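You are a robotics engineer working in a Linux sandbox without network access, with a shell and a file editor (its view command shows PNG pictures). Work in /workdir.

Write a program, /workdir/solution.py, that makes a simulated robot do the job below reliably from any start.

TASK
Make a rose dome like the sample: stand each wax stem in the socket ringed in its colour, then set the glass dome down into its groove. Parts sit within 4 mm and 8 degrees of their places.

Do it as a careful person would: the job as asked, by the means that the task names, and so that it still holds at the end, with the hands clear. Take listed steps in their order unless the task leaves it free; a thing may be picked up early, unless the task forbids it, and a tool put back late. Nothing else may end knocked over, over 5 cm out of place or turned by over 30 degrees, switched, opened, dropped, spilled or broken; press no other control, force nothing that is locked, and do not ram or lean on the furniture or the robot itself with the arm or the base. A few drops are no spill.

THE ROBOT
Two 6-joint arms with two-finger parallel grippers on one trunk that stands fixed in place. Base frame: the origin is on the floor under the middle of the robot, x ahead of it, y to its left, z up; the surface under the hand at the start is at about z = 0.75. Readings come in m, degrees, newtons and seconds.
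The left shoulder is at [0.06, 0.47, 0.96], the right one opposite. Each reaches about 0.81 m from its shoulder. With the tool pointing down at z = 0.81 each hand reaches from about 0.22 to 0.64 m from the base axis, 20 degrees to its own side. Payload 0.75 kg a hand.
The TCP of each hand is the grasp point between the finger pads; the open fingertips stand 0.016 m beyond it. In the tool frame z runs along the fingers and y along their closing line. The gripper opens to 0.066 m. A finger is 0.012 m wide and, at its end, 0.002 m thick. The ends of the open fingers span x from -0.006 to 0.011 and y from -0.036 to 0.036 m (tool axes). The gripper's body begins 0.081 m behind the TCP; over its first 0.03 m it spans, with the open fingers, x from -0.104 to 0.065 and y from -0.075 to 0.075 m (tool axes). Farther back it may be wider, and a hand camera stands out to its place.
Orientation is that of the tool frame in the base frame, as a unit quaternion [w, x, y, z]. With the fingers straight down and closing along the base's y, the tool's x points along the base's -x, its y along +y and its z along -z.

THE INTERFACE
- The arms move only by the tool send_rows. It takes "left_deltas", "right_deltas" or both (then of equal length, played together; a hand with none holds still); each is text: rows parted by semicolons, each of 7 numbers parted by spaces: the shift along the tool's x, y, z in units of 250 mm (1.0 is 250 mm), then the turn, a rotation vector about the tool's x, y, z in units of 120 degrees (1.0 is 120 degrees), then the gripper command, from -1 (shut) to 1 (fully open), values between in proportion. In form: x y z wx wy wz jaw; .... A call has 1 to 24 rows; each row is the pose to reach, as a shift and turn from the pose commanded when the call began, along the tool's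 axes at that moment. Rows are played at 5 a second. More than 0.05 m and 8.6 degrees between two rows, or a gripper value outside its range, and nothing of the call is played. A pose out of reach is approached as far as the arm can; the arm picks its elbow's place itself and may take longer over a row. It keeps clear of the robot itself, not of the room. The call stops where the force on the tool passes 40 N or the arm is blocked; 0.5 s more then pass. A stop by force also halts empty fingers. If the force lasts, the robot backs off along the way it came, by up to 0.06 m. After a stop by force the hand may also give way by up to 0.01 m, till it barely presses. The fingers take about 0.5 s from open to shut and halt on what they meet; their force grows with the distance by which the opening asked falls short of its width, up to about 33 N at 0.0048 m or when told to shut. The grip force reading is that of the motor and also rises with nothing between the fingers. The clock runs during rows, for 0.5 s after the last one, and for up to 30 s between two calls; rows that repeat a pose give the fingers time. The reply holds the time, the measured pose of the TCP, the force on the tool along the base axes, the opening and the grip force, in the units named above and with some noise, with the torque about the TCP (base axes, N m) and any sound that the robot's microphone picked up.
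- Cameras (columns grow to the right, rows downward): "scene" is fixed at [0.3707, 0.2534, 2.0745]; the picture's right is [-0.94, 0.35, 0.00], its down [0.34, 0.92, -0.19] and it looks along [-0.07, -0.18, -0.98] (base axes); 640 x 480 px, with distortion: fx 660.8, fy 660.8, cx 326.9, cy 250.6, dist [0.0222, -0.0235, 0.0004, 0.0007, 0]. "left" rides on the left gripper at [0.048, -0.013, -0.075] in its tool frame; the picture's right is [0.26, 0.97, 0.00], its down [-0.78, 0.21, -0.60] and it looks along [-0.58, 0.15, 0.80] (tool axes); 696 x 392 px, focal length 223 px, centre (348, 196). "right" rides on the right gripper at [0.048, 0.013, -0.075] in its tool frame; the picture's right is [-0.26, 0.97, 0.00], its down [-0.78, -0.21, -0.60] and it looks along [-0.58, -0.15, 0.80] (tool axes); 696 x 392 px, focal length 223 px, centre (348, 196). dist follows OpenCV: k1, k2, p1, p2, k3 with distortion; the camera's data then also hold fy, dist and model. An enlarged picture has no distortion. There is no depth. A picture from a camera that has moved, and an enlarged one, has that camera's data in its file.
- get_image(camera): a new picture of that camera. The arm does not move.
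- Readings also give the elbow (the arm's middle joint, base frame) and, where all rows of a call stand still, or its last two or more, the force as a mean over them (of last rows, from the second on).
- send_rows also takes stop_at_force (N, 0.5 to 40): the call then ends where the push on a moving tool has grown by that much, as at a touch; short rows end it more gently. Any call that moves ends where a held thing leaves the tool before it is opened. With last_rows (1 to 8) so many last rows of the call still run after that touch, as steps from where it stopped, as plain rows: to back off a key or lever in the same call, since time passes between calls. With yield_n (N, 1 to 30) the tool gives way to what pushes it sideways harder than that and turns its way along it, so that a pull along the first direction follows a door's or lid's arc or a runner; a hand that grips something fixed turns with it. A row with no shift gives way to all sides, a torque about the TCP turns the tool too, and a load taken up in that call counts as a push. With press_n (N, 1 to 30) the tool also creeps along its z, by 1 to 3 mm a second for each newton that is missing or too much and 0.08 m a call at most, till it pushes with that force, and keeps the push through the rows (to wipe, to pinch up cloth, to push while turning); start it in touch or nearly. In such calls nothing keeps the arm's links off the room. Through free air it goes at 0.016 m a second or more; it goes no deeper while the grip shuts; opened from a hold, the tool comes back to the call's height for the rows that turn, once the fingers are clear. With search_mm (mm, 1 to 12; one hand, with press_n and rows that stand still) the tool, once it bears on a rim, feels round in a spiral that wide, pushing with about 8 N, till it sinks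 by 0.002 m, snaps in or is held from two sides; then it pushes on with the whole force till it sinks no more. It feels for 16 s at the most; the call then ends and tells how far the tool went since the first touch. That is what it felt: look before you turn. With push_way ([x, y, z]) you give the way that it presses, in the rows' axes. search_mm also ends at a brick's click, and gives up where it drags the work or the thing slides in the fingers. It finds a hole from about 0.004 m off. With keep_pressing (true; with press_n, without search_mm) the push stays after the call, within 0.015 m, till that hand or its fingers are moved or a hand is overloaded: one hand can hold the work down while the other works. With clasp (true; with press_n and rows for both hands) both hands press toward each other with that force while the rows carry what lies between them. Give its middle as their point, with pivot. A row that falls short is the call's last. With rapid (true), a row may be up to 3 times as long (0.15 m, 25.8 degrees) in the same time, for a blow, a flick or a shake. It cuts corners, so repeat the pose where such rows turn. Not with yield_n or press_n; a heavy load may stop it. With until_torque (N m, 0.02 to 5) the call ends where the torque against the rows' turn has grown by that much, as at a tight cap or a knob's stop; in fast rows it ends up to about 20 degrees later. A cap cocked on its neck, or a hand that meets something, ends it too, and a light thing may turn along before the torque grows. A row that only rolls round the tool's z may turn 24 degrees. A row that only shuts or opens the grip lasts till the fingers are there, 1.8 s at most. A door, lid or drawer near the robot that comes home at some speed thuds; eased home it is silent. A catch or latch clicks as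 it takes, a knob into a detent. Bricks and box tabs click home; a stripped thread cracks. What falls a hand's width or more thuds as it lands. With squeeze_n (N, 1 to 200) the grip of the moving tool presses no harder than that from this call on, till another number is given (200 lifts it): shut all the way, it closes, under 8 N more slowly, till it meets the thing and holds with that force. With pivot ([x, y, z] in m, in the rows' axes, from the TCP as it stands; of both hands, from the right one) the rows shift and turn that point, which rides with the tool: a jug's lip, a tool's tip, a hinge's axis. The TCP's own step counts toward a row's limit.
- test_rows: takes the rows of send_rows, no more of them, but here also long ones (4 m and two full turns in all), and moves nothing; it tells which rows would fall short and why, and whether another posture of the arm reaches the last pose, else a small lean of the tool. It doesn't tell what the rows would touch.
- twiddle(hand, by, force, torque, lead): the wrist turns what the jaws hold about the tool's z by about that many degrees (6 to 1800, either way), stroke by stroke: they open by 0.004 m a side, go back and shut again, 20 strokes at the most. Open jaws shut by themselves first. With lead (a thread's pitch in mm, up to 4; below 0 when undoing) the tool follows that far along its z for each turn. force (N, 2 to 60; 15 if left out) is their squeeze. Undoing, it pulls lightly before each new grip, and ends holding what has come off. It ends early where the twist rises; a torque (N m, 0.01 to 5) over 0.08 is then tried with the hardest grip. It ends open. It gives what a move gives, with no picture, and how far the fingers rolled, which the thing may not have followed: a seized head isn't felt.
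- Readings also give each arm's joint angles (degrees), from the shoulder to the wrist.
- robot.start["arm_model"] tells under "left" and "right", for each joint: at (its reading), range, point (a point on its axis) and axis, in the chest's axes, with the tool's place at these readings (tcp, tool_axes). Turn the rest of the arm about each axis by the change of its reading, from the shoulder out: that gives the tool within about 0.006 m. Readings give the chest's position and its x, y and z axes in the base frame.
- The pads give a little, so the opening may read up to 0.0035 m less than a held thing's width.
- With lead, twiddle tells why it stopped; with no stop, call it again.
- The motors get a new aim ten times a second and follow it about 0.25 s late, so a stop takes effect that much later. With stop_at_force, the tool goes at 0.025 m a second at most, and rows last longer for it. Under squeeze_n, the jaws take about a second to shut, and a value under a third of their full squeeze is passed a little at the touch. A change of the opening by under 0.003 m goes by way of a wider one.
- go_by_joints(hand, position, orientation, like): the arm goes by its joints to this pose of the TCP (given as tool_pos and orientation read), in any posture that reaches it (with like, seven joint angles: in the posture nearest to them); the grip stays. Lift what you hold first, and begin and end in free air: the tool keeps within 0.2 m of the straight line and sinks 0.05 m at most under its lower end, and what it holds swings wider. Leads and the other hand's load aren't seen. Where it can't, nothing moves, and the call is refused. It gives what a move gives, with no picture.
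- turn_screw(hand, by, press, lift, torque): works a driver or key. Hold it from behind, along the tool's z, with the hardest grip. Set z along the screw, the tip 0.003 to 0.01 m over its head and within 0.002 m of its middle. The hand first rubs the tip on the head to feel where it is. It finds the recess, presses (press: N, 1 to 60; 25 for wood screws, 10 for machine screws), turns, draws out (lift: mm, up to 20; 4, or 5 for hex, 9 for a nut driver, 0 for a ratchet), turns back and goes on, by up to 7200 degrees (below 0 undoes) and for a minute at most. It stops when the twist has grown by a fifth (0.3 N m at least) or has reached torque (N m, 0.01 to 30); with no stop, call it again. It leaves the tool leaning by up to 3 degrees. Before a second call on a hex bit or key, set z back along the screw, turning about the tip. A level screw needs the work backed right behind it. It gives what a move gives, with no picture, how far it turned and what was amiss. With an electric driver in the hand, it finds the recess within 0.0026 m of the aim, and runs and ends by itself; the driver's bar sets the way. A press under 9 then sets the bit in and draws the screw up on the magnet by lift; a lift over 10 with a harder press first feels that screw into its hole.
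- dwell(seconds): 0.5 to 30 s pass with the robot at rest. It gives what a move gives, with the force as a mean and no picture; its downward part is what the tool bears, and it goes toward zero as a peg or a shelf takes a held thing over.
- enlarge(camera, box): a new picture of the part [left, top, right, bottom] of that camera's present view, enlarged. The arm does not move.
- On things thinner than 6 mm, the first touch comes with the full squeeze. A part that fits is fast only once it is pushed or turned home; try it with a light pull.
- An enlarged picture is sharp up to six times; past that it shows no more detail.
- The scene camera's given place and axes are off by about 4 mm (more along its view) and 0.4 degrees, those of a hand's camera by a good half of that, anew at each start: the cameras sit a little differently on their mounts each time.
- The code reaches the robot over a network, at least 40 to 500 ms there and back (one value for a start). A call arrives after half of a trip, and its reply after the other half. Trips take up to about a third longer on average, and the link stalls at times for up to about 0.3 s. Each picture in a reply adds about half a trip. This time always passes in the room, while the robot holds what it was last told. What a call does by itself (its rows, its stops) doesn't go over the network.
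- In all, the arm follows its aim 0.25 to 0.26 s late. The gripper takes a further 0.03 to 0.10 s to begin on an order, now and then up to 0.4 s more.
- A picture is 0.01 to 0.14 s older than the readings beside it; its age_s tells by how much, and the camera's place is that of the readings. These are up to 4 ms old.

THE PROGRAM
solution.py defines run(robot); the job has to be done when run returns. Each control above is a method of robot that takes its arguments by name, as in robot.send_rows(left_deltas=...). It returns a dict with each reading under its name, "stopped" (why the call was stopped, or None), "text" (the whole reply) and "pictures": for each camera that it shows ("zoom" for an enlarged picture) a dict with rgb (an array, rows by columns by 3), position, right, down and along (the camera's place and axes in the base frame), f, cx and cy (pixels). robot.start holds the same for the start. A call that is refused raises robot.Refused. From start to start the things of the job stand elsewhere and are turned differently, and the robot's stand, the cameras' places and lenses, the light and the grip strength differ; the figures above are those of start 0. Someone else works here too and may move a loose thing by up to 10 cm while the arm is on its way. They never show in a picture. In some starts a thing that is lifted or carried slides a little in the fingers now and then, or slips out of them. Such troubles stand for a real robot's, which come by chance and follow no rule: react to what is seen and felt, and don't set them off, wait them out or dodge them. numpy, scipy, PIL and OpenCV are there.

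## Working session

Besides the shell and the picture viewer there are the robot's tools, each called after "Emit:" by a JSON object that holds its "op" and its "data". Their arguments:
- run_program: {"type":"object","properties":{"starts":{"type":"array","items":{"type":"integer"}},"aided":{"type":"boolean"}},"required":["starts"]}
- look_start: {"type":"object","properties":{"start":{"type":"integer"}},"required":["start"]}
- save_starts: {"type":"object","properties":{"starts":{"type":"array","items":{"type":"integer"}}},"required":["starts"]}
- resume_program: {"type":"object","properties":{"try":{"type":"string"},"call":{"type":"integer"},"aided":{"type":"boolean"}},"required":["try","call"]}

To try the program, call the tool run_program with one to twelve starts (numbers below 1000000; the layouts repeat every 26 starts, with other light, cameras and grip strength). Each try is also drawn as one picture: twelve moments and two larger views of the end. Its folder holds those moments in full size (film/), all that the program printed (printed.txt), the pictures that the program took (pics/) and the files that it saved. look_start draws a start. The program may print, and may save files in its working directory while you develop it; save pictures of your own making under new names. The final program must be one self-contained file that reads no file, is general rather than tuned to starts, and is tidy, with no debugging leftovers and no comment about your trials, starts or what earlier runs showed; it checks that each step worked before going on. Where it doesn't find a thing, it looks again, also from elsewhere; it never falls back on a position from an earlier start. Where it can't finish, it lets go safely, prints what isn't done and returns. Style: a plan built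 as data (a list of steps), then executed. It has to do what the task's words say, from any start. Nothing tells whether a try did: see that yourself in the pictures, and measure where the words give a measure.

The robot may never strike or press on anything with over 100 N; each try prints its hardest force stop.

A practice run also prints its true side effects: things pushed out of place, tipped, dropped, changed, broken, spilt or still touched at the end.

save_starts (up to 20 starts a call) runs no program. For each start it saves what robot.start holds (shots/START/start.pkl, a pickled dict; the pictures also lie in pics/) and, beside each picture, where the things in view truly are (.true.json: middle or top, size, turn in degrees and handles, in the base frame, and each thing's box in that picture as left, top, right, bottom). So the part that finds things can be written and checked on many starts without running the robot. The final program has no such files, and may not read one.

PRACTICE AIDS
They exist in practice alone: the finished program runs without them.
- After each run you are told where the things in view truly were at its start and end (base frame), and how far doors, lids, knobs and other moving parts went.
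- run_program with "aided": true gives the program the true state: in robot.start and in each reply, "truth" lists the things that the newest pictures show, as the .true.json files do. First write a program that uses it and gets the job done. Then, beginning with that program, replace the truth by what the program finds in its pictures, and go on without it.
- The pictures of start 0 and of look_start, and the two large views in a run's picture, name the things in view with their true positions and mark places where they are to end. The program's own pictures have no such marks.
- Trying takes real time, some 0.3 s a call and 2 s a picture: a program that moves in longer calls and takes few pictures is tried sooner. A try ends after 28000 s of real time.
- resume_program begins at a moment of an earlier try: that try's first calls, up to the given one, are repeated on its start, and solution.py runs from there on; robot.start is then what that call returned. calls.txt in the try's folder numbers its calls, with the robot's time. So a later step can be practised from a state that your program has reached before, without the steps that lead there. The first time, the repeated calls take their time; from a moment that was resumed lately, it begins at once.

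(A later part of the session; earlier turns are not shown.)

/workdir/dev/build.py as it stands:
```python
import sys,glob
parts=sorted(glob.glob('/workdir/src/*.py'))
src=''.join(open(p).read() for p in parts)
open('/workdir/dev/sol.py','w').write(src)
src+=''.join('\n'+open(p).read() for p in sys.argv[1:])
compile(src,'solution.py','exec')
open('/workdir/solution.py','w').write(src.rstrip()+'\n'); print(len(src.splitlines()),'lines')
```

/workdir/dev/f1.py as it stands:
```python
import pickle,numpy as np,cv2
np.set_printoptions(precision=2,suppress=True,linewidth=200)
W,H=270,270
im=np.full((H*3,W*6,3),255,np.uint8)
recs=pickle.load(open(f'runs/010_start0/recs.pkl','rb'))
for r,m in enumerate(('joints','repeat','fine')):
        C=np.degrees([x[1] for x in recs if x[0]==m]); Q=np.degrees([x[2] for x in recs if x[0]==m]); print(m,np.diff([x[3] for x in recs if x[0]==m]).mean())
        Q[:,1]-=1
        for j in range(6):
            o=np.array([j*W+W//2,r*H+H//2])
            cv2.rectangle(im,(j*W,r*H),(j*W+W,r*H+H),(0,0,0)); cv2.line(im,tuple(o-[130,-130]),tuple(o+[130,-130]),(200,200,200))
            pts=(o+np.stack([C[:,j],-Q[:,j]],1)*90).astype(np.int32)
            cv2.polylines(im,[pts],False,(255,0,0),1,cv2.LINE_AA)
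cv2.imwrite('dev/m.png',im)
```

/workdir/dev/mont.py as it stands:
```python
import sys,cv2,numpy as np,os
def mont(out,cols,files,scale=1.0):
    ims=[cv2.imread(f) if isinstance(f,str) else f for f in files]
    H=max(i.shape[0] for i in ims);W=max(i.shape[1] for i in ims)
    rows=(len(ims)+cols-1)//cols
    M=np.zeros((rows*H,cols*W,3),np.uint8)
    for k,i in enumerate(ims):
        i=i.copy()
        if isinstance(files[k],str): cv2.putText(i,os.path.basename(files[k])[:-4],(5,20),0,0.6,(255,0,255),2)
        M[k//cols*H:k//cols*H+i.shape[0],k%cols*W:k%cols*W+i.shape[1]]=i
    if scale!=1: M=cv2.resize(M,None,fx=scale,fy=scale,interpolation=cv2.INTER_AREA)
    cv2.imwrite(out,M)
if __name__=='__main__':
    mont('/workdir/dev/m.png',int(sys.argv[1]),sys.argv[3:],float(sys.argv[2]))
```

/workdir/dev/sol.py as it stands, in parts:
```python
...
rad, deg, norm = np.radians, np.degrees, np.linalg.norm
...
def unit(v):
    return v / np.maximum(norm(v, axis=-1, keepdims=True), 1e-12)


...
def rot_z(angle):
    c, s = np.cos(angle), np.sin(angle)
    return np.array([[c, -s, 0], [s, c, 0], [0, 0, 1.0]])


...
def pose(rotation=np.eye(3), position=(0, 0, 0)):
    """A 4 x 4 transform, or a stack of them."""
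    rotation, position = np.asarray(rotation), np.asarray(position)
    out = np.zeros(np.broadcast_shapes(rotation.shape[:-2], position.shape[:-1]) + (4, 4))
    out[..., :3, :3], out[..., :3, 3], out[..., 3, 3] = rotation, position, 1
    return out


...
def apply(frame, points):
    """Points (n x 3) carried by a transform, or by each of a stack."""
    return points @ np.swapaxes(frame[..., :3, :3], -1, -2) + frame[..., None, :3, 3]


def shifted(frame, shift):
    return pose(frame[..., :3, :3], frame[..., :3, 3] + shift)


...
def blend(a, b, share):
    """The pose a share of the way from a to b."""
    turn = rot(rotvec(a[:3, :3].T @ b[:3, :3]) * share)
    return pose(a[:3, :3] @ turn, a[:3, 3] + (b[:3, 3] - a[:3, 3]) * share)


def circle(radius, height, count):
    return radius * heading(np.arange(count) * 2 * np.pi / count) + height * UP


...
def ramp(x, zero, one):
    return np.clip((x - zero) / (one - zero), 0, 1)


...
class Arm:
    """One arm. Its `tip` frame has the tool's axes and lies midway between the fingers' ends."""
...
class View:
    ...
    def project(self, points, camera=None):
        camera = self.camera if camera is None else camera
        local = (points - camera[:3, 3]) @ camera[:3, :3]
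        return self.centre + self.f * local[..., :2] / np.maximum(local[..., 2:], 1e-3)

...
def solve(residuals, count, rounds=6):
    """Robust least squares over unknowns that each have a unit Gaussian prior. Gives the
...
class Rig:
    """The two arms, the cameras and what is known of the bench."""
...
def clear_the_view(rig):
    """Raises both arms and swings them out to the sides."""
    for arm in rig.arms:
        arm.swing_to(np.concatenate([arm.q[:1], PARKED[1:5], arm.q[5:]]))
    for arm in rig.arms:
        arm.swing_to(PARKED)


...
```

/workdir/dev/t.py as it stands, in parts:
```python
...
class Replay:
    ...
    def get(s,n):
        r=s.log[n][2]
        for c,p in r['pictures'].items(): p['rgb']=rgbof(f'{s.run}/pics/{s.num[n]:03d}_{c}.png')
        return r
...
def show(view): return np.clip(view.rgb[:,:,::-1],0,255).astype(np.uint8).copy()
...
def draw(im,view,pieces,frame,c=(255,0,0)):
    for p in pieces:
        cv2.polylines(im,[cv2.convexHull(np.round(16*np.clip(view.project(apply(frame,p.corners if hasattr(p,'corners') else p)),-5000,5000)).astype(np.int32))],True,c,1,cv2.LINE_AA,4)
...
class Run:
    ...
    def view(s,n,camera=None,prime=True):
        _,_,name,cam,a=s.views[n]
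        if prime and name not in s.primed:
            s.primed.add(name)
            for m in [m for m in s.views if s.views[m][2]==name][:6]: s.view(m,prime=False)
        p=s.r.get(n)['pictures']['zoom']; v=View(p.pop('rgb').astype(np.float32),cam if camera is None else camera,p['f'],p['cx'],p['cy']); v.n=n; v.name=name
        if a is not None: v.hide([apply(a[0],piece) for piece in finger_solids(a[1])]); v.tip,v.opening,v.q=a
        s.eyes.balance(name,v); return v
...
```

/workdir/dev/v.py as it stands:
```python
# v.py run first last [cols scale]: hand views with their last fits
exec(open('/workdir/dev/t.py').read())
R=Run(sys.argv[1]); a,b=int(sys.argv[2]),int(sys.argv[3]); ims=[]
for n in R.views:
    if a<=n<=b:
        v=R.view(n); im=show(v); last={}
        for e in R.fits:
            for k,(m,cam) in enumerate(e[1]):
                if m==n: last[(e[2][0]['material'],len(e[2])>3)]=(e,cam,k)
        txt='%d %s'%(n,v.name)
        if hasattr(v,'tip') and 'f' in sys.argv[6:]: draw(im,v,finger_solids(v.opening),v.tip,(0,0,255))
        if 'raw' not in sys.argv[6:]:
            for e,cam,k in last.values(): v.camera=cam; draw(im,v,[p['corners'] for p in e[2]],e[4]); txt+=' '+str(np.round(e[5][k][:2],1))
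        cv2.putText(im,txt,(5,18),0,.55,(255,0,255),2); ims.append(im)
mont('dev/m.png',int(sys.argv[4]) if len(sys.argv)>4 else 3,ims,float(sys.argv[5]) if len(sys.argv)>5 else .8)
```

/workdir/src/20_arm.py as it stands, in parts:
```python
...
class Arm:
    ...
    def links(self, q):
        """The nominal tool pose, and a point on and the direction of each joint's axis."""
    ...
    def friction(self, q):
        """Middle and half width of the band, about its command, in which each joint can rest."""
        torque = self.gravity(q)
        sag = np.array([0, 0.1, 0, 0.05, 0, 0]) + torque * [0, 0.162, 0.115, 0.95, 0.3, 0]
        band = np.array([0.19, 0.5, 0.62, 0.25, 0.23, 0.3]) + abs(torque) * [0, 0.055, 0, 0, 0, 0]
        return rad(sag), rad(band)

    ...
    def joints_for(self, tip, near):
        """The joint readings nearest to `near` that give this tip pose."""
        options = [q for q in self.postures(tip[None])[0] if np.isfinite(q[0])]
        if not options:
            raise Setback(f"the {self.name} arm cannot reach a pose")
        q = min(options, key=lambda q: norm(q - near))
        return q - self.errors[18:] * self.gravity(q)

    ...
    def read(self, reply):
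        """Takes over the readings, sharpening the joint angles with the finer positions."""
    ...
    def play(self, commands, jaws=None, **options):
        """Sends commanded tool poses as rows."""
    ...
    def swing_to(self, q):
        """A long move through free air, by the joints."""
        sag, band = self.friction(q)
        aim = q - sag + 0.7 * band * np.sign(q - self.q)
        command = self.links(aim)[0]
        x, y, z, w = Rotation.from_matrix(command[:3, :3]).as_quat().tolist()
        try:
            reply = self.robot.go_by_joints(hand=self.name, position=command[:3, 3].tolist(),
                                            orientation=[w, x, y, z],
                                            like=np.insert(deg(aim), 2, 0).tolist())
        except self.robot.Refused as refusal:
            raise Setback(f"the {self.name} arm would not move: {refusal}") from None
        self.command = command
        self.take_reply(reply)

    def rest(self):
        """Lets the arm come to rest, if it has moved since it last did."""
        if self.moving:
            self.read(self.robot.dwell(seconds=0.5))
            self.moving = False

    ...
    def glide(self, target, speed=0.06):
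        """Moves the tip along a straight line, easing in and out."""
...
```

```bash
cd /workdir && python3 - <<'E'
import re
p='src/20_arm.py'; s=open(p).read()
s=s.replace('''        sag = np.array([0, 0.1, 0, 0.05, 0, 0]) + torque * [0, 0.162, 0.115, 0.95, 0.3, 0]
        band = np.array([0.19, 0.5, 0.62, 0.25, 0.23, 0.3]) + abs(torque) * [0, 0.055, 0, 0, 0, 0]
''','''        sag = torque * [0, 0.158, 0.125, 0.8, 0.3, 0]
        band = np.array([0.09, 0.15, 0.27, 0.08, 0.13, 0.03]) + abs(torque) * [0, 0.083, 0, 0, 0, 0]
''')
s=s.replace("aim = q - sag + 0.7 * band * np.sign(q - self.q)","aim = q - sag + band * np.sign(q - self.q)")
open(p,'w').write(s)
E
cat > dev/x_fric.py <<'E'
def run(robot):
    rig=Rig(robot); clear_the_view(rig)
    seed=int(abs(robot.start['left_tool_pos'][0])*1e4); rnd=np.random.default_rng(seed)
    arm=rig.arms[1]; point=np.array([.018,0,.004]); recs=[]
    def err(target): return ((arm.tip-target)@[*point,1])[:3]
    def aimq(): return arm.joints_for(arm.command@arm.tip_mount,arm.q)
    def push(gap,share):
        sag,band=arm.friction(arm.q); aim=aimq(); s=np.sign(gap); o=aim+sag-arm.q
        slack=np.maximum(share*band-s*o,0)*s*ramp(abs(gap),rad(.01),rad(.05))
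        c=arm.links(aim+gap+slack)[0]; arm.play([blend(arm.command,c,.7),c,c])
    def weighted(target,w):
        tool,points,axes=arm.links(arm.q); p=apply(tool@arm.tip_mount,point[None])[0]
        J=np.cross(axes,p-points).T*w
        return w*(J.T@np.linalg.solve(J@J.T+np.diag([.03,.03,.1])**2,-err(target)))
    for q0 in (rad([63,30,86,-95,47,132]),rad([40,5,115,12,41,100]),rad([48,22,106,-136,39,152])):
        arm.swing_to((arm.q+q0)/2); arm.swing_to(q0); arm.rest(); home=arm.tip
        for i in range(12):
            v=i%4
            up=shifted(home,rnd.normal(size=3)*.003+[0,0,.015]); arm.glide(up)
            target=shifted(up,rnd.normal(size=3)*.0015-[0,0,.015]); arm.glide(target,.03); arm.rest()
            E=[err(target)]
            for k in range(5):
                if v==0: push(.8*(arm.joints_for(target,arm.q)-arm.q),.8)
                if v==1: push(.8*weighted(target,np.array([1,.2,1,1.5,1.5,.3])),.8)
                if v==2: c=shifted(arm.command,-.8*err(target)); arm.play([c,c])
                if v==3: push(.6*weighted(target,np.array([1,.5,1,1,1,.3])),.5)
                E.append(err(target))
            low=shifted(target,[0,0,-.008]); arm.glide(low,.02); arm.rest(); E.append(err(low))
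            recs.append((v,1000*np.array(E)))
    _pk.dump(recs,open('recs.pkl','wb'))
E
python3 dev/build.py dev/x_fric.py dev/hook.py
```

```text
1495 lines
```

Emit:
{"op": "run_program", "data": {"starts": [0,1,2], "aided": true}}

```text
start 0: the program ran to its end; ended at 488 s after 373 calls; force stops 0; side effects: none; picture: runs/011_start0/film.png
truly, at the start (base frame, m): yellow wax rose stem middle [0.356, -0.127, 0.759], turned -51.0 degrees; pink wax rose stem middle [0.541, 0.234, 0.759], turned -103.0 degrees; red wax rose stem middle [0.315, 0.259, 0.758], turned -53.0 degrees; green leaf sprig middle [0.308, 0.124, 0.756], turned -14.0 degrees; green leaf sprig middle [0.334, -0.032, 0.756], turned -17.0 degrees; green leaf sprig middle [0.345, 0.019, 0.756], turned 133.0 degrees; glass dome middle [0.491, -0.17, 0.833], turned 146.0 degrees; walnut plinth middle [0.445, -0.02, 0.764], turned -90.0 degrees; finished sample middle [0.439, -0.365, 0.838], turned -90.0 degrees; drying block middle [0.41, 0.175, 0.762], turned -90.0 degrees; warming plate cord middle [0.649, -0.24, 0.757]
truly, at the end (base frame, m): yellow wax rose stem middle [0.356, -0.127, 0.759], turned -51.0 degrees; pink wax rose stem middle [0.541, 0.234, 0.759], turned -103.0 degrees; red wax rose stem middle [0.315, 0.259, 0.758], turned -53.0 degrees; green leaf sprig middle [0.308, 0.124, 0.756], turned -14.0 degrees; green leaf sprig middle [0.334, -0.032, 0.756], turned -17.0 degrees; green leaf sprig middle [0.345, 0.019, 0.756], turned 133.0 degrees; glass dome middle [0.491, -0.17, 0.833], turned 146.0 degrees; walnut plinth middle [0.445, -0.02, 0.764], turned -90.0 degrees; warming plate cord middle [0.649, -0.24, 0.757]; finished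 sample middle [0.439, -0.365, 0.838], turned -90.0 degrees; fan button middle [0.754, 0.041, 0.779], slid to -0.0 (shut 0.0, open 0.002); drying block middle [0.41, 0.175, 0.762], turned -90.0 degrees; blue hand fan middle [0.775, 0.047, 0.768], turned -74.0 degrees; fan rotor middle [0.823, 0.061, 0.768], turned to 0.0 degrees (shut 0.0, open 360.0)
truly, parts that move: dial turns from 0 (shut) to 355 (open) degrees: 0 at the start, 0 to 0 on the way, 0 at the end; fan button slides from 0 (shut) to 2 (open) mm: -0 at the start, -0 to -0 on the way, -0 at the end; fan rotor turns from 0 (shut) to 360 (open) degrees: 0 at the start, 0 to 0 on the way, 0 at the end; top drawer unit drawer slides from 0 (shut) to 535 (open) mm: 0 at the start, 0 to 0 on the way, 0 at the end
real 382 s, cpu 3 s

start 1: the program ran to its end; ended at 473 s after 373 calls; force stops 0; side effects: none; picture: runs/011_start1/film.png
truly, at the start (base frame, m): yellow wax rose stem middle [0.458, 0.083, 0.759], turned -1.0 degrees; pink wax rose stem middle [0.281, 0.015, 0.759], turned -67.0 degrees; red wax rose stem middle [0.525, 0.021, 0.759], turned 15.0 degrees; green leaf sprig middle [0.261, 0.15, 0.756], turned -38.0 degrees; green leaf sprig middle [0.459, 0.136, 0.756], turned 138.0 degrees; green leaf sprig middle [0.435, 0.362, 0.756], turned 152.0 degrees; glass dome middle [0.491, -0.226, 0.833], turned -95.0 degrees; drying block middle [0.36, 0.175, 0.762], turned -90.0 degrees; walnut plinth middle [0.395, -0.02, 0.764], turned -90.0 degrees; finished sample middle [0.389, -0.365, 0.838], turned -90.0 degrees; warming plate middle [0.688, 0.263, 0.804], turned -88.0 degrees; fan button middle [0.704, 0.041, 0.779], slid to -0.0 (shut 0.0, open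 0.002); warming plate cord middle [0.599, -0.24, 0.757]; blue hand fan middle [0.725, 0.047, 0.768], turned -74.0 degrees; fan rotor middle [0.773, 0.061, 0.768], turned to 0.0 degrees (shut 0.0, open 360.0)
truly, at the end (base frame, m): yellow wax rose stem middle [0.458, 0.083, 0.759], turned -1.0 degrees; pink wax rose stem middle [0.281, 0.015, 0.759], turned -67.0 degrees; red wax rose stem middle [0.525, 0.021, 0.759], turned 15.0 degrees; green leaf sprig middle [0.261, 0.15, 0.756], turned -38.0 degrees; green leaf sprig middle [0.459, 0.136, 0.756], turned 138.0 degrees; green leaf sprig middle [0.435, 0.362, 0.756], turned 152.0 degrees; glass dome middle [0.492, -0.226, 0.833], turned -95.0 degrees; walnut plinth middle [0.395, -0.02, 0.764], turned -90.0 degrees; warming plate cord middle [0.599, -0.24, 0.757]; fan button middle [0.704, 0.041, 0.779], slid to -0.0 (shut 0.0, open 0.002); finished sample middle [0.389, -0.365, 0.838], turned -90.0 degrees; blue hand fan middle [0.725, 0.047, 0.768], turned -74.0 degrees; fan rotor middle [0.773, 0.061, 0.768], turned to 0.0 degrees (shut 0.0, open 360.0); dial middle [0.7, -0.39, 0.798], turned to 0.0 degrees (shut 0.0, open 355.0); drying block middle [0.36, 0.175, 0.762], turned -90.0 degrees; kitchen timer middle [0.7, -0.39, 0.767], turned -90.0 degrees
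truly, parts that move: fan button slides from 0 (shut) to 2 (open) mm: -0 at the start, -0 to -0 on the way, -0 at the end; fan rotor turns from 0 (shut) to 360 (open) degrees: 0 at the start, 0 to 0 on the way, 0 at the end; dial turns from 0 (shut) to 355 (open) degrees: 0 at the start, 0 to 0 on the way, 0 at the end; top drawer unit drawer slides from 0 (shut) to 535 (open) mm: 0 at the start, 0 to 0 on the way, 0 at the end
real 379 s, cpu 3 s

start 2: the program ran to its end; ended at 467 s after 373 calls; force stops 0; side effects: none; picture: runs/011_start2/film.png
truly, at the start (base frame, m): yellow wax rose stem middle [0.428, 0.423, 0.759], turned 109.0 degrees; pink wax rose stem middle [0.546, 0.33, 0.759], turned 17.0 degrees; red wax rose stem middle [0.591, 0.387, 0.759], turned -110.0 degrees; green leaf sprig middle [0.607, 0.183, 0.756], turned -172.0 degrees; green leaf sprig middle [0.34, 0.248, 0.756], turned 5.0 degrees; green leaf sprig middle [0.601, 0.254, 0.756], turned 96.0 degrees; glass dome middle [0.465, -0.086, 0.833], turned -143.0 degrees; drying block middle [0.46, 0.275, 0.762], turned -90.0 degrees; walnut plinth middle [0.495, 0.08, 0.764], turned -90.0 degrees; finished sample middle [0.489, -0.265, 0.838], turned -90.0 degrees
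truly, at the end (base frame, m): yellow wax rose stem middle [0.428, 0.423, 0.759], turned 109.0 degrees; pink wax rose stem middle [0.546, 0.33, 0.759], turned 17.0 degrees; red wax rose stem middle [0.591, 0.387, 0.759], turned -110.0 degrees; green leaf sprig middle [0.607, 0.183, 0.756], turned -172.0 degrees; green leaf sprig middle [0.34, 0.248, 0.756], turned 5.0 degrees; green leaf sprig middle [0.601, 0.254, 0.756], turned 96.0 degrees; glass dome middle [0.465, -0.086, 0.833], turned -143.0 degrees; finished sample middle [0.489, -0.265, 0.838], turned -90.0 degrees; walnut plinth middle [0.495, 0.08, 0.764], turned -90.0 degrees; warming plate cord middle [0.699, -0.14, 0.757]; dial middle [0.8, -0.29, 0.798], turned to 0.0 degrees (shut 0.0, open 355.0); kitchen timer middle [0.8, -0.29, 0.767], turned -90.0 degrees; drying block middle [0.46, 0.275, 0.762], turned -90.0 degrees
truly, parts that move: dial turns from 0 (shut) to 355 (open) degrees: 0 at the start, 0 to 0 on the way, 0 at the end; top drawer unit drawer slides from 0 (shut) to 535 (open) mm: 0 at the start, 0 to 0 on the way, 0 at the end
real 369 s, cpu 2 s
```

```bash
cd /workdir && cat > dev/f4.py <<'E'
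import pickle,numpy as np,glob,sys
np.set_printoptions(precision=2,suppress=True,linewidth=200)
R=sum((pickle.load(open(f,'rb')) for f in glob.glob('runs/%s_*/recs.pkl'%sys.argv[1])),[])
for v in sorted({r[0] for r in R}):
    E=np.array([r[1] for r in R if r[0]==v]); h=np.linalg.norm(E[:,:,:2],axis=2); z=E[:,:,2]
    print(v,len(E),'h rms',np.sqrt((h**2).mean(0)),'max',h.max(0),'\n     z rms',np.sqrt((z**2).mean(0)),'mean',z.mean(0),'\n     reached .6',(np.minimum.accumulate(h,1)<.6).mean(0))
E
python3 dev/f4.py 011
```

```text
0 27 h rms [1.11 0.92 0.89 0.85 1.09 0.88 0.94] max [2.62 2.55 1.65 1.92 2.37 1.76 1.61] 
     z rms [1.01 1.44 1.47 1.03 1.06 1.31 0.77] mean [ 0.38 -0.99 -1.15 -0.4   0.38  0.72  0.58] 
     reached .6 [0.3  0.63 0.78 0.85 0.89 1.   1.  ]
1 27 h rms [0.75 0.85 0.91 0.93 0.83 0.71 0.84] max [1.75 1.73 1.69 2.15 1.8  1.61 1.79] 
     z rms [1.   1.47 1.42 1.02 0.71 0.53 0.84] mean [ 0.56 -0.83 -1.14 -0.67 -0.2  -0.05  0.46] 
     reached .6 [0.59 0.7  0.74 0.85 0.89 0.93 0.93]
2 27 h rms [1.11 0.8  0.77 0.92 1.15 1.16 0.7 ] max [2.36 1.56 1.56 1.92 2.49 2.7  1.21] 
     z rms [0.93 0.76 1.67 1.93 2.28 2.42 0.72] mean [ 0.5  -0.4  -1.16 -1.49 -1.8  -1.97  0.31] 
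     reached .6 [0.33 0.63 0.74 0.74 0.74 0.74 0.81]
3 27 h rms [0.99 0.8  0.87 0.88 0.8  0.76 0.84] max [2.02 1.43 2.54 1.51 1.53 1.43 1.75] 
     z rms [0.84 1.11 1.12 1.32 1.12 0.85 0.81] mean [ 0.44 -0.72 -0.87 -1.2  -0.95 -0.42  0.29] 
     reached .6 [0.22 0.56 0.67 0.74 0.78 0.78 0.93]
```

```bash
cd /workdir && cp dev/x_fric.py dev/x_settle.py && cat > dev/x_fric.py <<'E'
def run(robot):
    rig=Rig(robot); clear_the_view(rig)
    arm=rig.arms[1]
    recs=[]
    q0=rad([63,30,86,-95,47,132])
    arm.swing_to((arm.q+q0)/2); arm.swing_to(q0); arm.rest()
    c=q0-arm.friction(q0)[0]
    for mode in 'plus','minus','still','tiny':
        x=0
        arm.play([arm.links(c)[0]])
        for tgt in 1.0,-1.0:
            for v in np.arange(x,tgt,0.08*np.sign(tgt-x))[1:]:
                n=c+rad(v)*{'still':0,'tiny':.1}.get(mode,1); T=arm.links(n)[0]
                d={'plus':2,'minus':-2}.get(mode,0)
                arm.play([T@pose(rot_z(rad(d))),T])
                recs.append((mode,np.full(6,rad(v)),arm.q-n+rad(v),SPY.t))
            x=tgt
    _pk.dump(recs,open('recs.pkl','wb'))
E
python3 dev/build.py dev/x_fric.py dev/hook.py; sed -i "s/010_start0/012_start0/; s/('joints','repeat','fine')/('plus','minus','still','tiny')/; s/H\*3/H*4/; s/W,H=270,270/W,H=240,220/" dev/f1.py
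```

```text
1483 lines
```

Emit:
{"op": "run_program", "data": {"starts": [0], "aided": true}}

```text
start 0: the program ran to its end; ended at 167 s after 155 calls; force stops 0; side effects: none; picture: runs/012_start0/film.png
truly, at the start (base frame, m): yellow wax rose stem middle [0.356, -0.127, 0.759], turned -51.0 degrees; pink wax rose stem middle [0.541, 0.234, 0.759], turned -103.0 degrees; red wax rose stem middle [0.315, 0.259, 0.758], turned -53.0 degrees; green leaf sprig middle [0.308, 0.124, 0.756], turned -14.0 degrees; green leaf sprig middle [0.334, -0.032, 0.756], turned -17.0 degrees; green leaf sprig middle [0.345, 0.019, 0.756], turned 133.0 degrees; glass dome middle [0.491, -0.17, 0.833], turned 146.0 degrees; walnut plinth middle [0.445, -0.02, 0.764], turned -90.0 degrees; finished sample middle [0.439, -0.365, 0.838], turned -90.0 degrees; drying block middle [0.41, 0.175, 0.762], turned -90.0 degrees; warming plate cord middle [0.649, -0.24, 0.757]
truly, at the end (base frame, m): yellow wax rose stem middle [0.356, -0.127, 0.759], turned -51.0 degrees; pink wax rose stem middle [0.541, 0.234, 0.759], turned -103.0 degrees; red wax rose stem middle [0.315, 0.259, 0.758], turned -53.0 degrees; green leaf sprig middle [0.308, 0.124, 0.756], turned -14.0 degrees; green leaf sprig middle [0.334, -0.032, 0.756], turned -17.0 degrees; green leaf sprig middle [0.345, 0.019, 0.756], turned 133.0 degrees; glass dome middle [0.491, -0.17, 0.833], turned 146.0 degrees; walnut plinth middle [0.445, -0.02, 0.764], turned -90.0 degrees; drying block middle [0.41, 0.175, 0.762], turned -90.0 degrees; fan button middle [0.754, 0.041, 0.779], slid to -0.0 (shut 0.0, open 0.002); blue hand fan middle [0.775, 0.047, 0.768], turned -74.0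 degrees; warming plate cord middle [0.649, -0.24, 0.757]; finished sample middle [0.439, -0.365, 0.838], turned -90.0 degrees; warming plate middle [0.738, 0.263, 0.804], turned -88.0 degrees
truly, parts that move: dial turns from 0 (shut) to 355 (open) degrees: 0 at the start, 0 to 0 on the way, 0 at the end; fan button slides from 0 (shut) to 2 (open) mm: -0 at the start, -0 to -0 on the way, -0 at the end; fan rotor turns from 0 (shut) to 360 (open) degrees: 0 at the start, 0 to 0 on the way, 0 at the end
real 124 s, cpu 0 s
```

```bash
cd /workdir && python3 dev/f1.py
```

```text
plus 1.0571428571428572
minus 1.0657142857142858
still 1.0314285714285714
tiny 1.0314285714285714
```

View /workdir/dev/m.png

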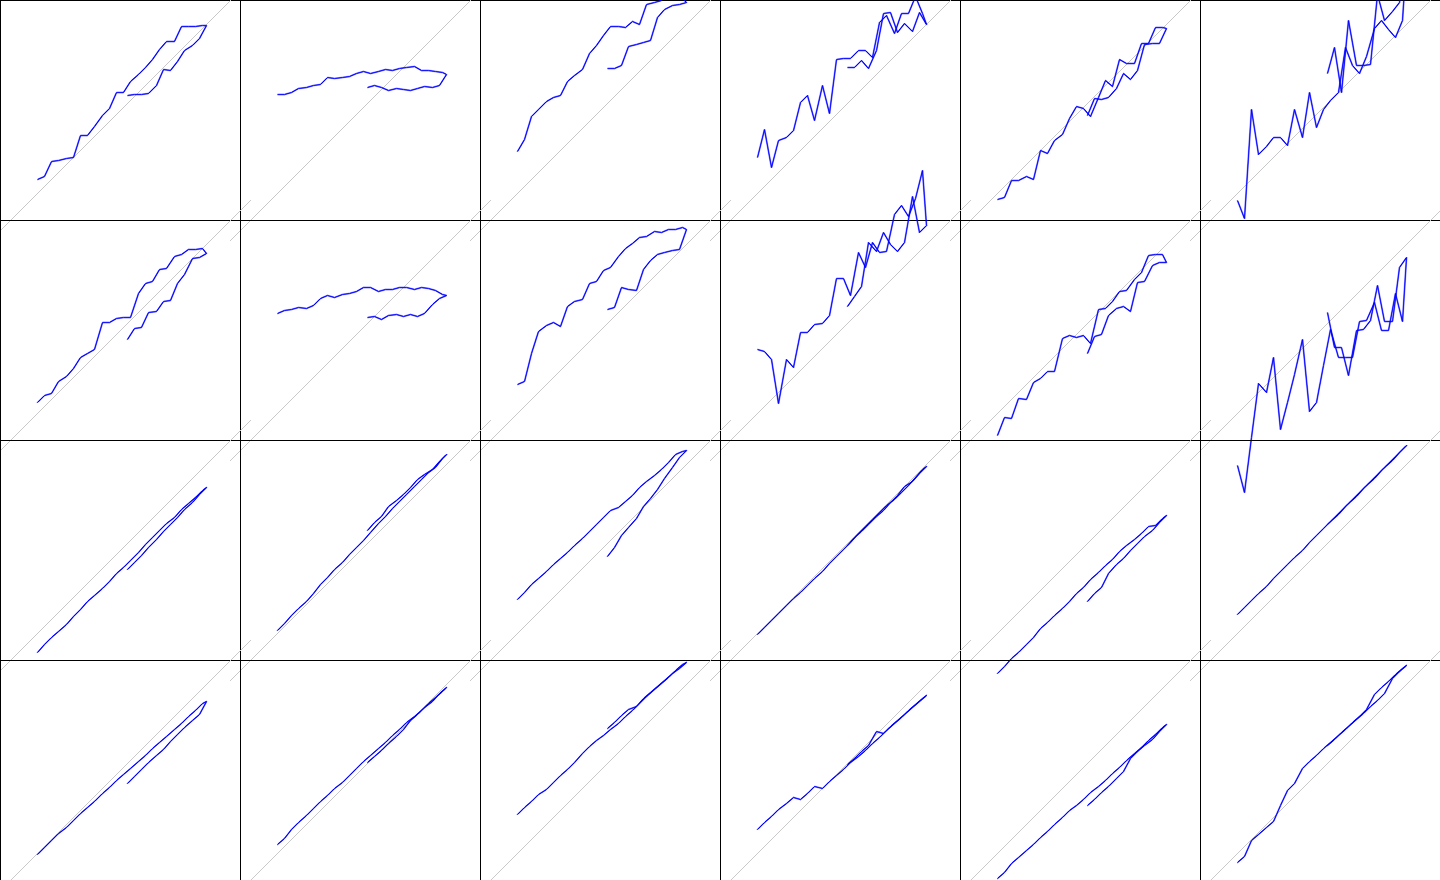

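```bash
cd /workdir && cat > dev/f5.py <<'E'
exec(open('/workdir/dev/t.py').read())
np.set_printoptions(precision=2,sign=' ',floatmode='fixed')
R=Replay('runs/'+sys.argv[1]); h=sys.argv[2]; a=Arm(R,h); lo,hi=map(int,sys.argv[3:5]); q0=None
for n,(name,kw,r) in enumerate(R.log):
    if lo<=n<=hi:
        if h+'_tool_pos' in r:
            a.read(r)
            if q0 is None: q0=a.q; p0=a.tip
            print(n,name[:5],kw.get('hand',list(kw)[0])[:5],'%.1f'%r['t'],deg(a.q-q0),1000*(a.tip-p0)[:3,3])
        else: print(n,name,kw['camera'],list(r),[(p['position'],p['right'],p.get('age_s')) for p in r['pictures'].values()])
E
python3 dev/f5.py 012_start0 right 83 100;  python3 dev/f5.py 008_start17 right 138 152
```

```text
83 send_ right 93.1 [ 0.00  0.00  0.00  0.00  0.00  0.00] [ 0.00  0.00  0.00]
84 send_ right 94.1 [-0.00  0.00  0.01  0.00  0.01  0.00] [ 0.01 -0.09 -0.10]
85 send_ right 95.1 [-0.01 -0.01  0.07 -0.01 -0.01  0.00] [-0.04 -0.24 -0.42]
86 send_ right 96.2 [ 0.01  0.02  0.07 -0.01  0.08  0.00] [-0.05 -0.39 -0.60]
87 send_ right 97.2 [ 0.01  0.01  0.09 -0.00  0.09  0.00] [-0.11 -0.46 -0.70]
88 send_ right 98.2 [ 0.01 -0.00  0.16 -0.02  0.08  0.00] [-0.24 -0.59 -0.93]
89 send_ right 99.3 [ 0.01 -0.01  0.16 -0.01  0.09  0.00] [-0.22 -0.67 -0.93]
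90 send_ right 100.3 [ 0.02 -0.00  0.18 -0.01  0.09  0.00] [-0.31 -0.66 -1.13]
91 send_ right 101.3 [ 0.02 -0.03  0.22  0.01  0.08  0.00] [-0.41 -0.76 -1.20]
92 send_ right 102.4 [ 0.02 -0.04  0.27 -0.01  0.07  0.00] [-0.45 -0.90 -1.33]
93 send_ right 103.5 [ 0.03 -0.04  0.30 -0.00  0.08  0.00] [-0.62 -0.88 -1.62]
94 send_ right 104.5 [ 0.03 -0.04  0.30 -0.00  0.08  0.00] [-0.62 -0.88 -1.62]
95 send_ right 105.5 [ 0.04 -0.04  0.32  0.00  0.09  0.00] [-0.68 -0.95 -1.73]
96 send_ right 106.5 [ 0.03 -0.06  0.37 -0.01  0.08  0.00] [-0.72 -1.10 -1.85]
97 send_ right 107.5 [ 0.05 -0.04  0.36 -0.02  0.15  0.00] [-0.75 -1.16 -1.93]
98 send_ right 108.6 [ 0.06 -0.04  0.37 -0.01  0.16  0.00] [-0.82 -1.15 -1.93]
99 send_ right 109.6 [ 0.05 -0.04  0.38 -0.01  0.16  0.00] [-0.81 -1.23 -2.03]
100 send_ right 110.7 [ 0.07 -0.04  0.39 -0.00  0.19  0.00] [-0.94 -1.20 -2.03]
138 go_by left 208.9 [ 0.00  0.00  0.00  0.00  0.00  0.00] [ 0.00  0.00  0.00]
139 go_by left 210.7 [-0.01  0.01 -0.02 -0.01 -0.01  0.00] [ 0.07  0.07  0.02]
140 go_by left 212.1 [-0.01  0.03 -0.06  0.01 -0.00  0.00] [ 0.20  0.12  0.03]
141 go_by left 213.5 [-0.01  0.04 -0.07  0.01 -0.01  0.00] [ 0.18  0.20 -0.05]
142 go_by left 214.7 [-0.01  0.08 -0.12 -0.01  0.02  0.00] [ 0.27  0.31 -0.11]
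143 dwell secon 215.9 [-0.01  0.09 -0.12 -0.01  0.01  0.00] [ 0.27  0.30 -0.20]
144 dwell secon 217.2 [-0.01  0.09 -0.13 -0.01  0.00  0.00] [ 0.25  0.38 -0.20]
145 enlarge right ['stopped', 'text', '1.38 times; it has an f, cx and cy of its own', 'truth', 'pictures'] [(array([ 0.32, -0.00,  0.81]), array([-0.10,  0.96,  0.24]), 0.037)]
146 enlarge left ['stopped', 'text', '3.12 times; it has an f, cx and cy of its own', 'truth', 'pictures'] [(array([ 0.41,  0.17,  0.90]), array([ 0.32,  0.37, -0.87]), 0.026)]
147 send_ right 220.6 [ 0.10  2.48 -0.80 -1.40  0.30  2.00] [ -0.58   0.90 -16.98]
148 dwell secon 221.8 [ 0.12  2.50 -0.82 -1.41  0.37  2.00] [ -0.59   0.94 -16.83]
149 send_ right 223.2 [-0.08  2.48  0.29 -1.70  0.10  2.80] [ -1.35  -4.68 -22.62]
150 dwell secon 224.4 [-0.08  2.47  0.30 -1.70  0.12  2.80] [ -1.33  -4.76 -22.54]
151 send_ right 225.7 [ 0.09  2.46 -0.40 -1.20  0.22  2.20] [ -1.42  -1.42 -19.40]
152 dwell secon 226.9 [ 0.09  2.46 -0.43 -1.21  0.21  2.20] [ -1.36  -1.25 -19.28]
```

```bash
cd /workdir && cat > dev/f6.py <<'E'
import pickle,numpy as np,glob,sys
np.set_printoptions(precision=2,suppress=True,linewidth=200)
A=[]
for f in sorted(glob.glob('runs/011_*/recs.pkl')):
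    R=pickle.load(open(f,'rb')); E=np.array([r[1] for r in R]).reshape(3,12,7,3)
    for p in range(3): print(f[5:15],p,'first',E[p,:,0].mean(0),E[p,:,0].std(0),'last',E[p,:,-1].mean(0),E[p,:,-1].std(0))
    A.append(E.reshape(-1,7,3))
A=np.vstack(A)
for k in range(3): print(np.corrcoef(A[:,0,k],A[:,-1,k])[0,1],np.corrcoef(A[:,-2,k],A[:,-1,k])[0,1])
E
python3 dev/f6.py; python3 dev/v.py 008_start17 145 160 2 1 f
```

```text
011_start0 0 first [0.18 0.71 0.64] [0.63 0.67 0.77] last [-0.13  0.81  1.17] [0.37 0.51 0.54]
011_start0 1 first [0.08 0.06 0.15] [0.48 0.49 0.37] last [ 0.05 -0.05  0.46] [0.58 0.29 0.34]
011_start0 2 first [-0.29  0.05  0.1 ] [0.48 0.69 0.54] last [ 0.16 -0.1  -0.07] [0.46 0.41 0.58]
011_start1 0 first [0.29 0.57 1.22] [0.5  0.71 0.59] last [0.39 0.11 0.71] [0.49 0.87 0.48]
011_start1 1 first [ 0.49 -0.31  0.88] [0.71 0.49 0.58] last [-0.01  0.06  0.76] [0.5  0.61 0.6 ]
011_start1 2 first [0.04 0.43 0.36] [0.59 0.92 1.04] last [0.03 0.09 0.58] [0.54 0.53 0.7 ]
011_start2 0 first [0.01 0.   0.12] [0.99 0.44 0.97] last [-0.13 -0.07  0.14] [0.55 0.5  0.61]
011_start2 1 first [-0.14 -0.09  0.26] [0.53 0.6  0.75] last [-0.3  -0.33  0.13] [0.51 0.49 0.34]
011_start2 2 first [-0.11  0.09  0.53] [0.66 0.66 0.78] last [ 0.01  0.09 -0.16] [0.61 0.6  0.43]
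-0.19004890112762673 0.4032931843620705
0.10226667251985426 0.2287013548296581
0.156189789489099 -0.008216535271236754
```

View /workdir/dev/m.png

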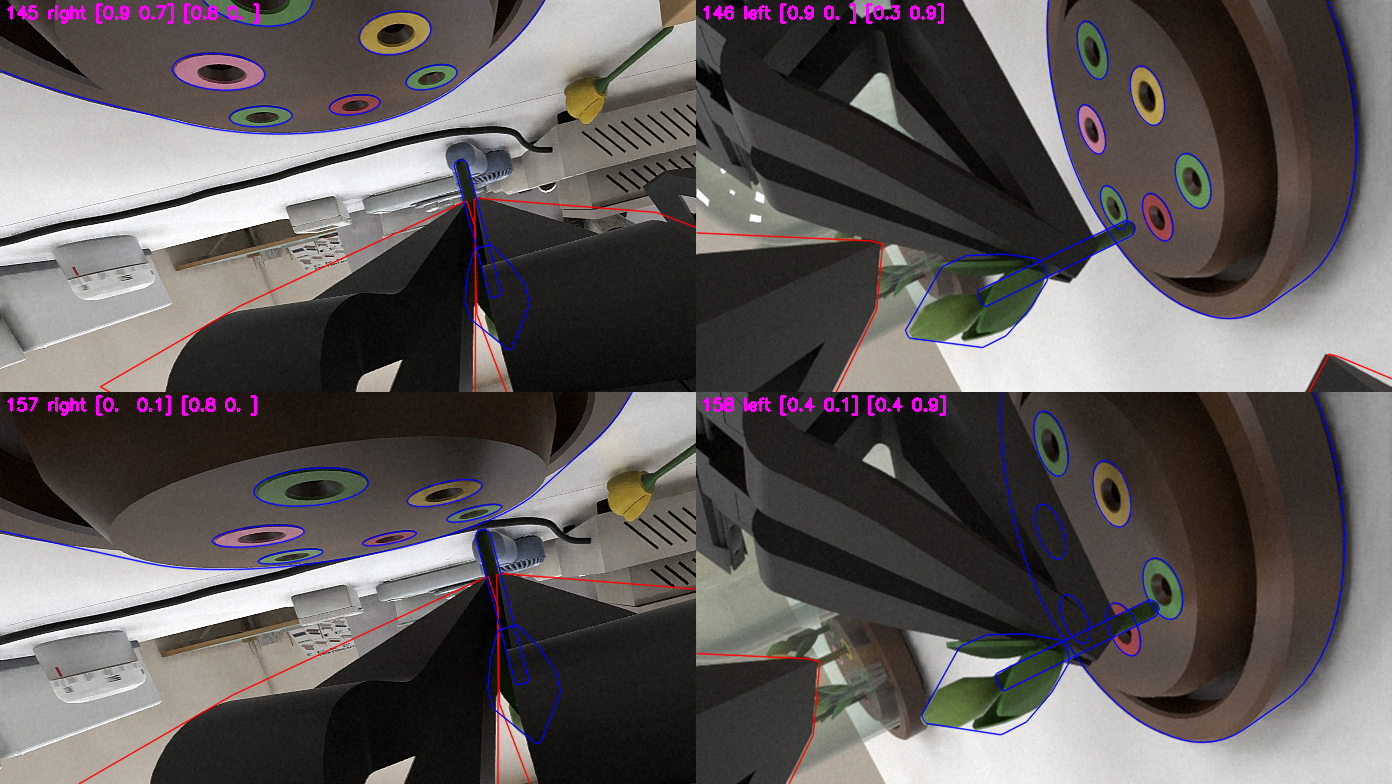

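```bash
cd /workdir && cat >> dev/t.py <<'E'
def rectify(v,frame,half,lo,hi,k,pieces=(),step=5):
    ax=frame[:3,2]; ac=unit(np.cross(ax,frame[:3,3]+ax*(lo+hi)/2000-v.origin))
    X,Z=np.meshgrid(np.arange(-half*k,half*k)/k,hi-np.arange((hi-lo)*k)/k)
    src=v.project(frame[:3,3]+(X[...,None]*ac+Z[...,None]*ax)/1000).astype(np.float32)
    im=show(v); draw(im,v,pieces,frame); im=cv2.remap(im,src,None,cv2.INTER_CUBIC)
    for z in range(lo//step*step,hi+1,step):
        y=int((hi-z)*k); cv2.putText(im,str(z),(0,y+4),0,.35,(255,0,255),1)
        for x in range(-half//step*step,half+1,step): cv2.circle(im,(int((x+half)*k),y),1,(0,0,255),-1)
    return im
E
cat > dev/g1.py <<'E'
exec(open('/workdir/dev/t.py').read())
ims=[]
for run in '008_start0','008_start17','008_start2':
    R=Run(run); e=[e for e in R.fits if len(e[1])==2][0]
    for n,cam in e[1]: ims.append(rectify(R.view(n,cam),e[4],15,-4,66,8))
cv2.imwrite('dev/m.png',np.hstack(ims))
E
python3 dev/g1.py
```

```text
(no output)
```

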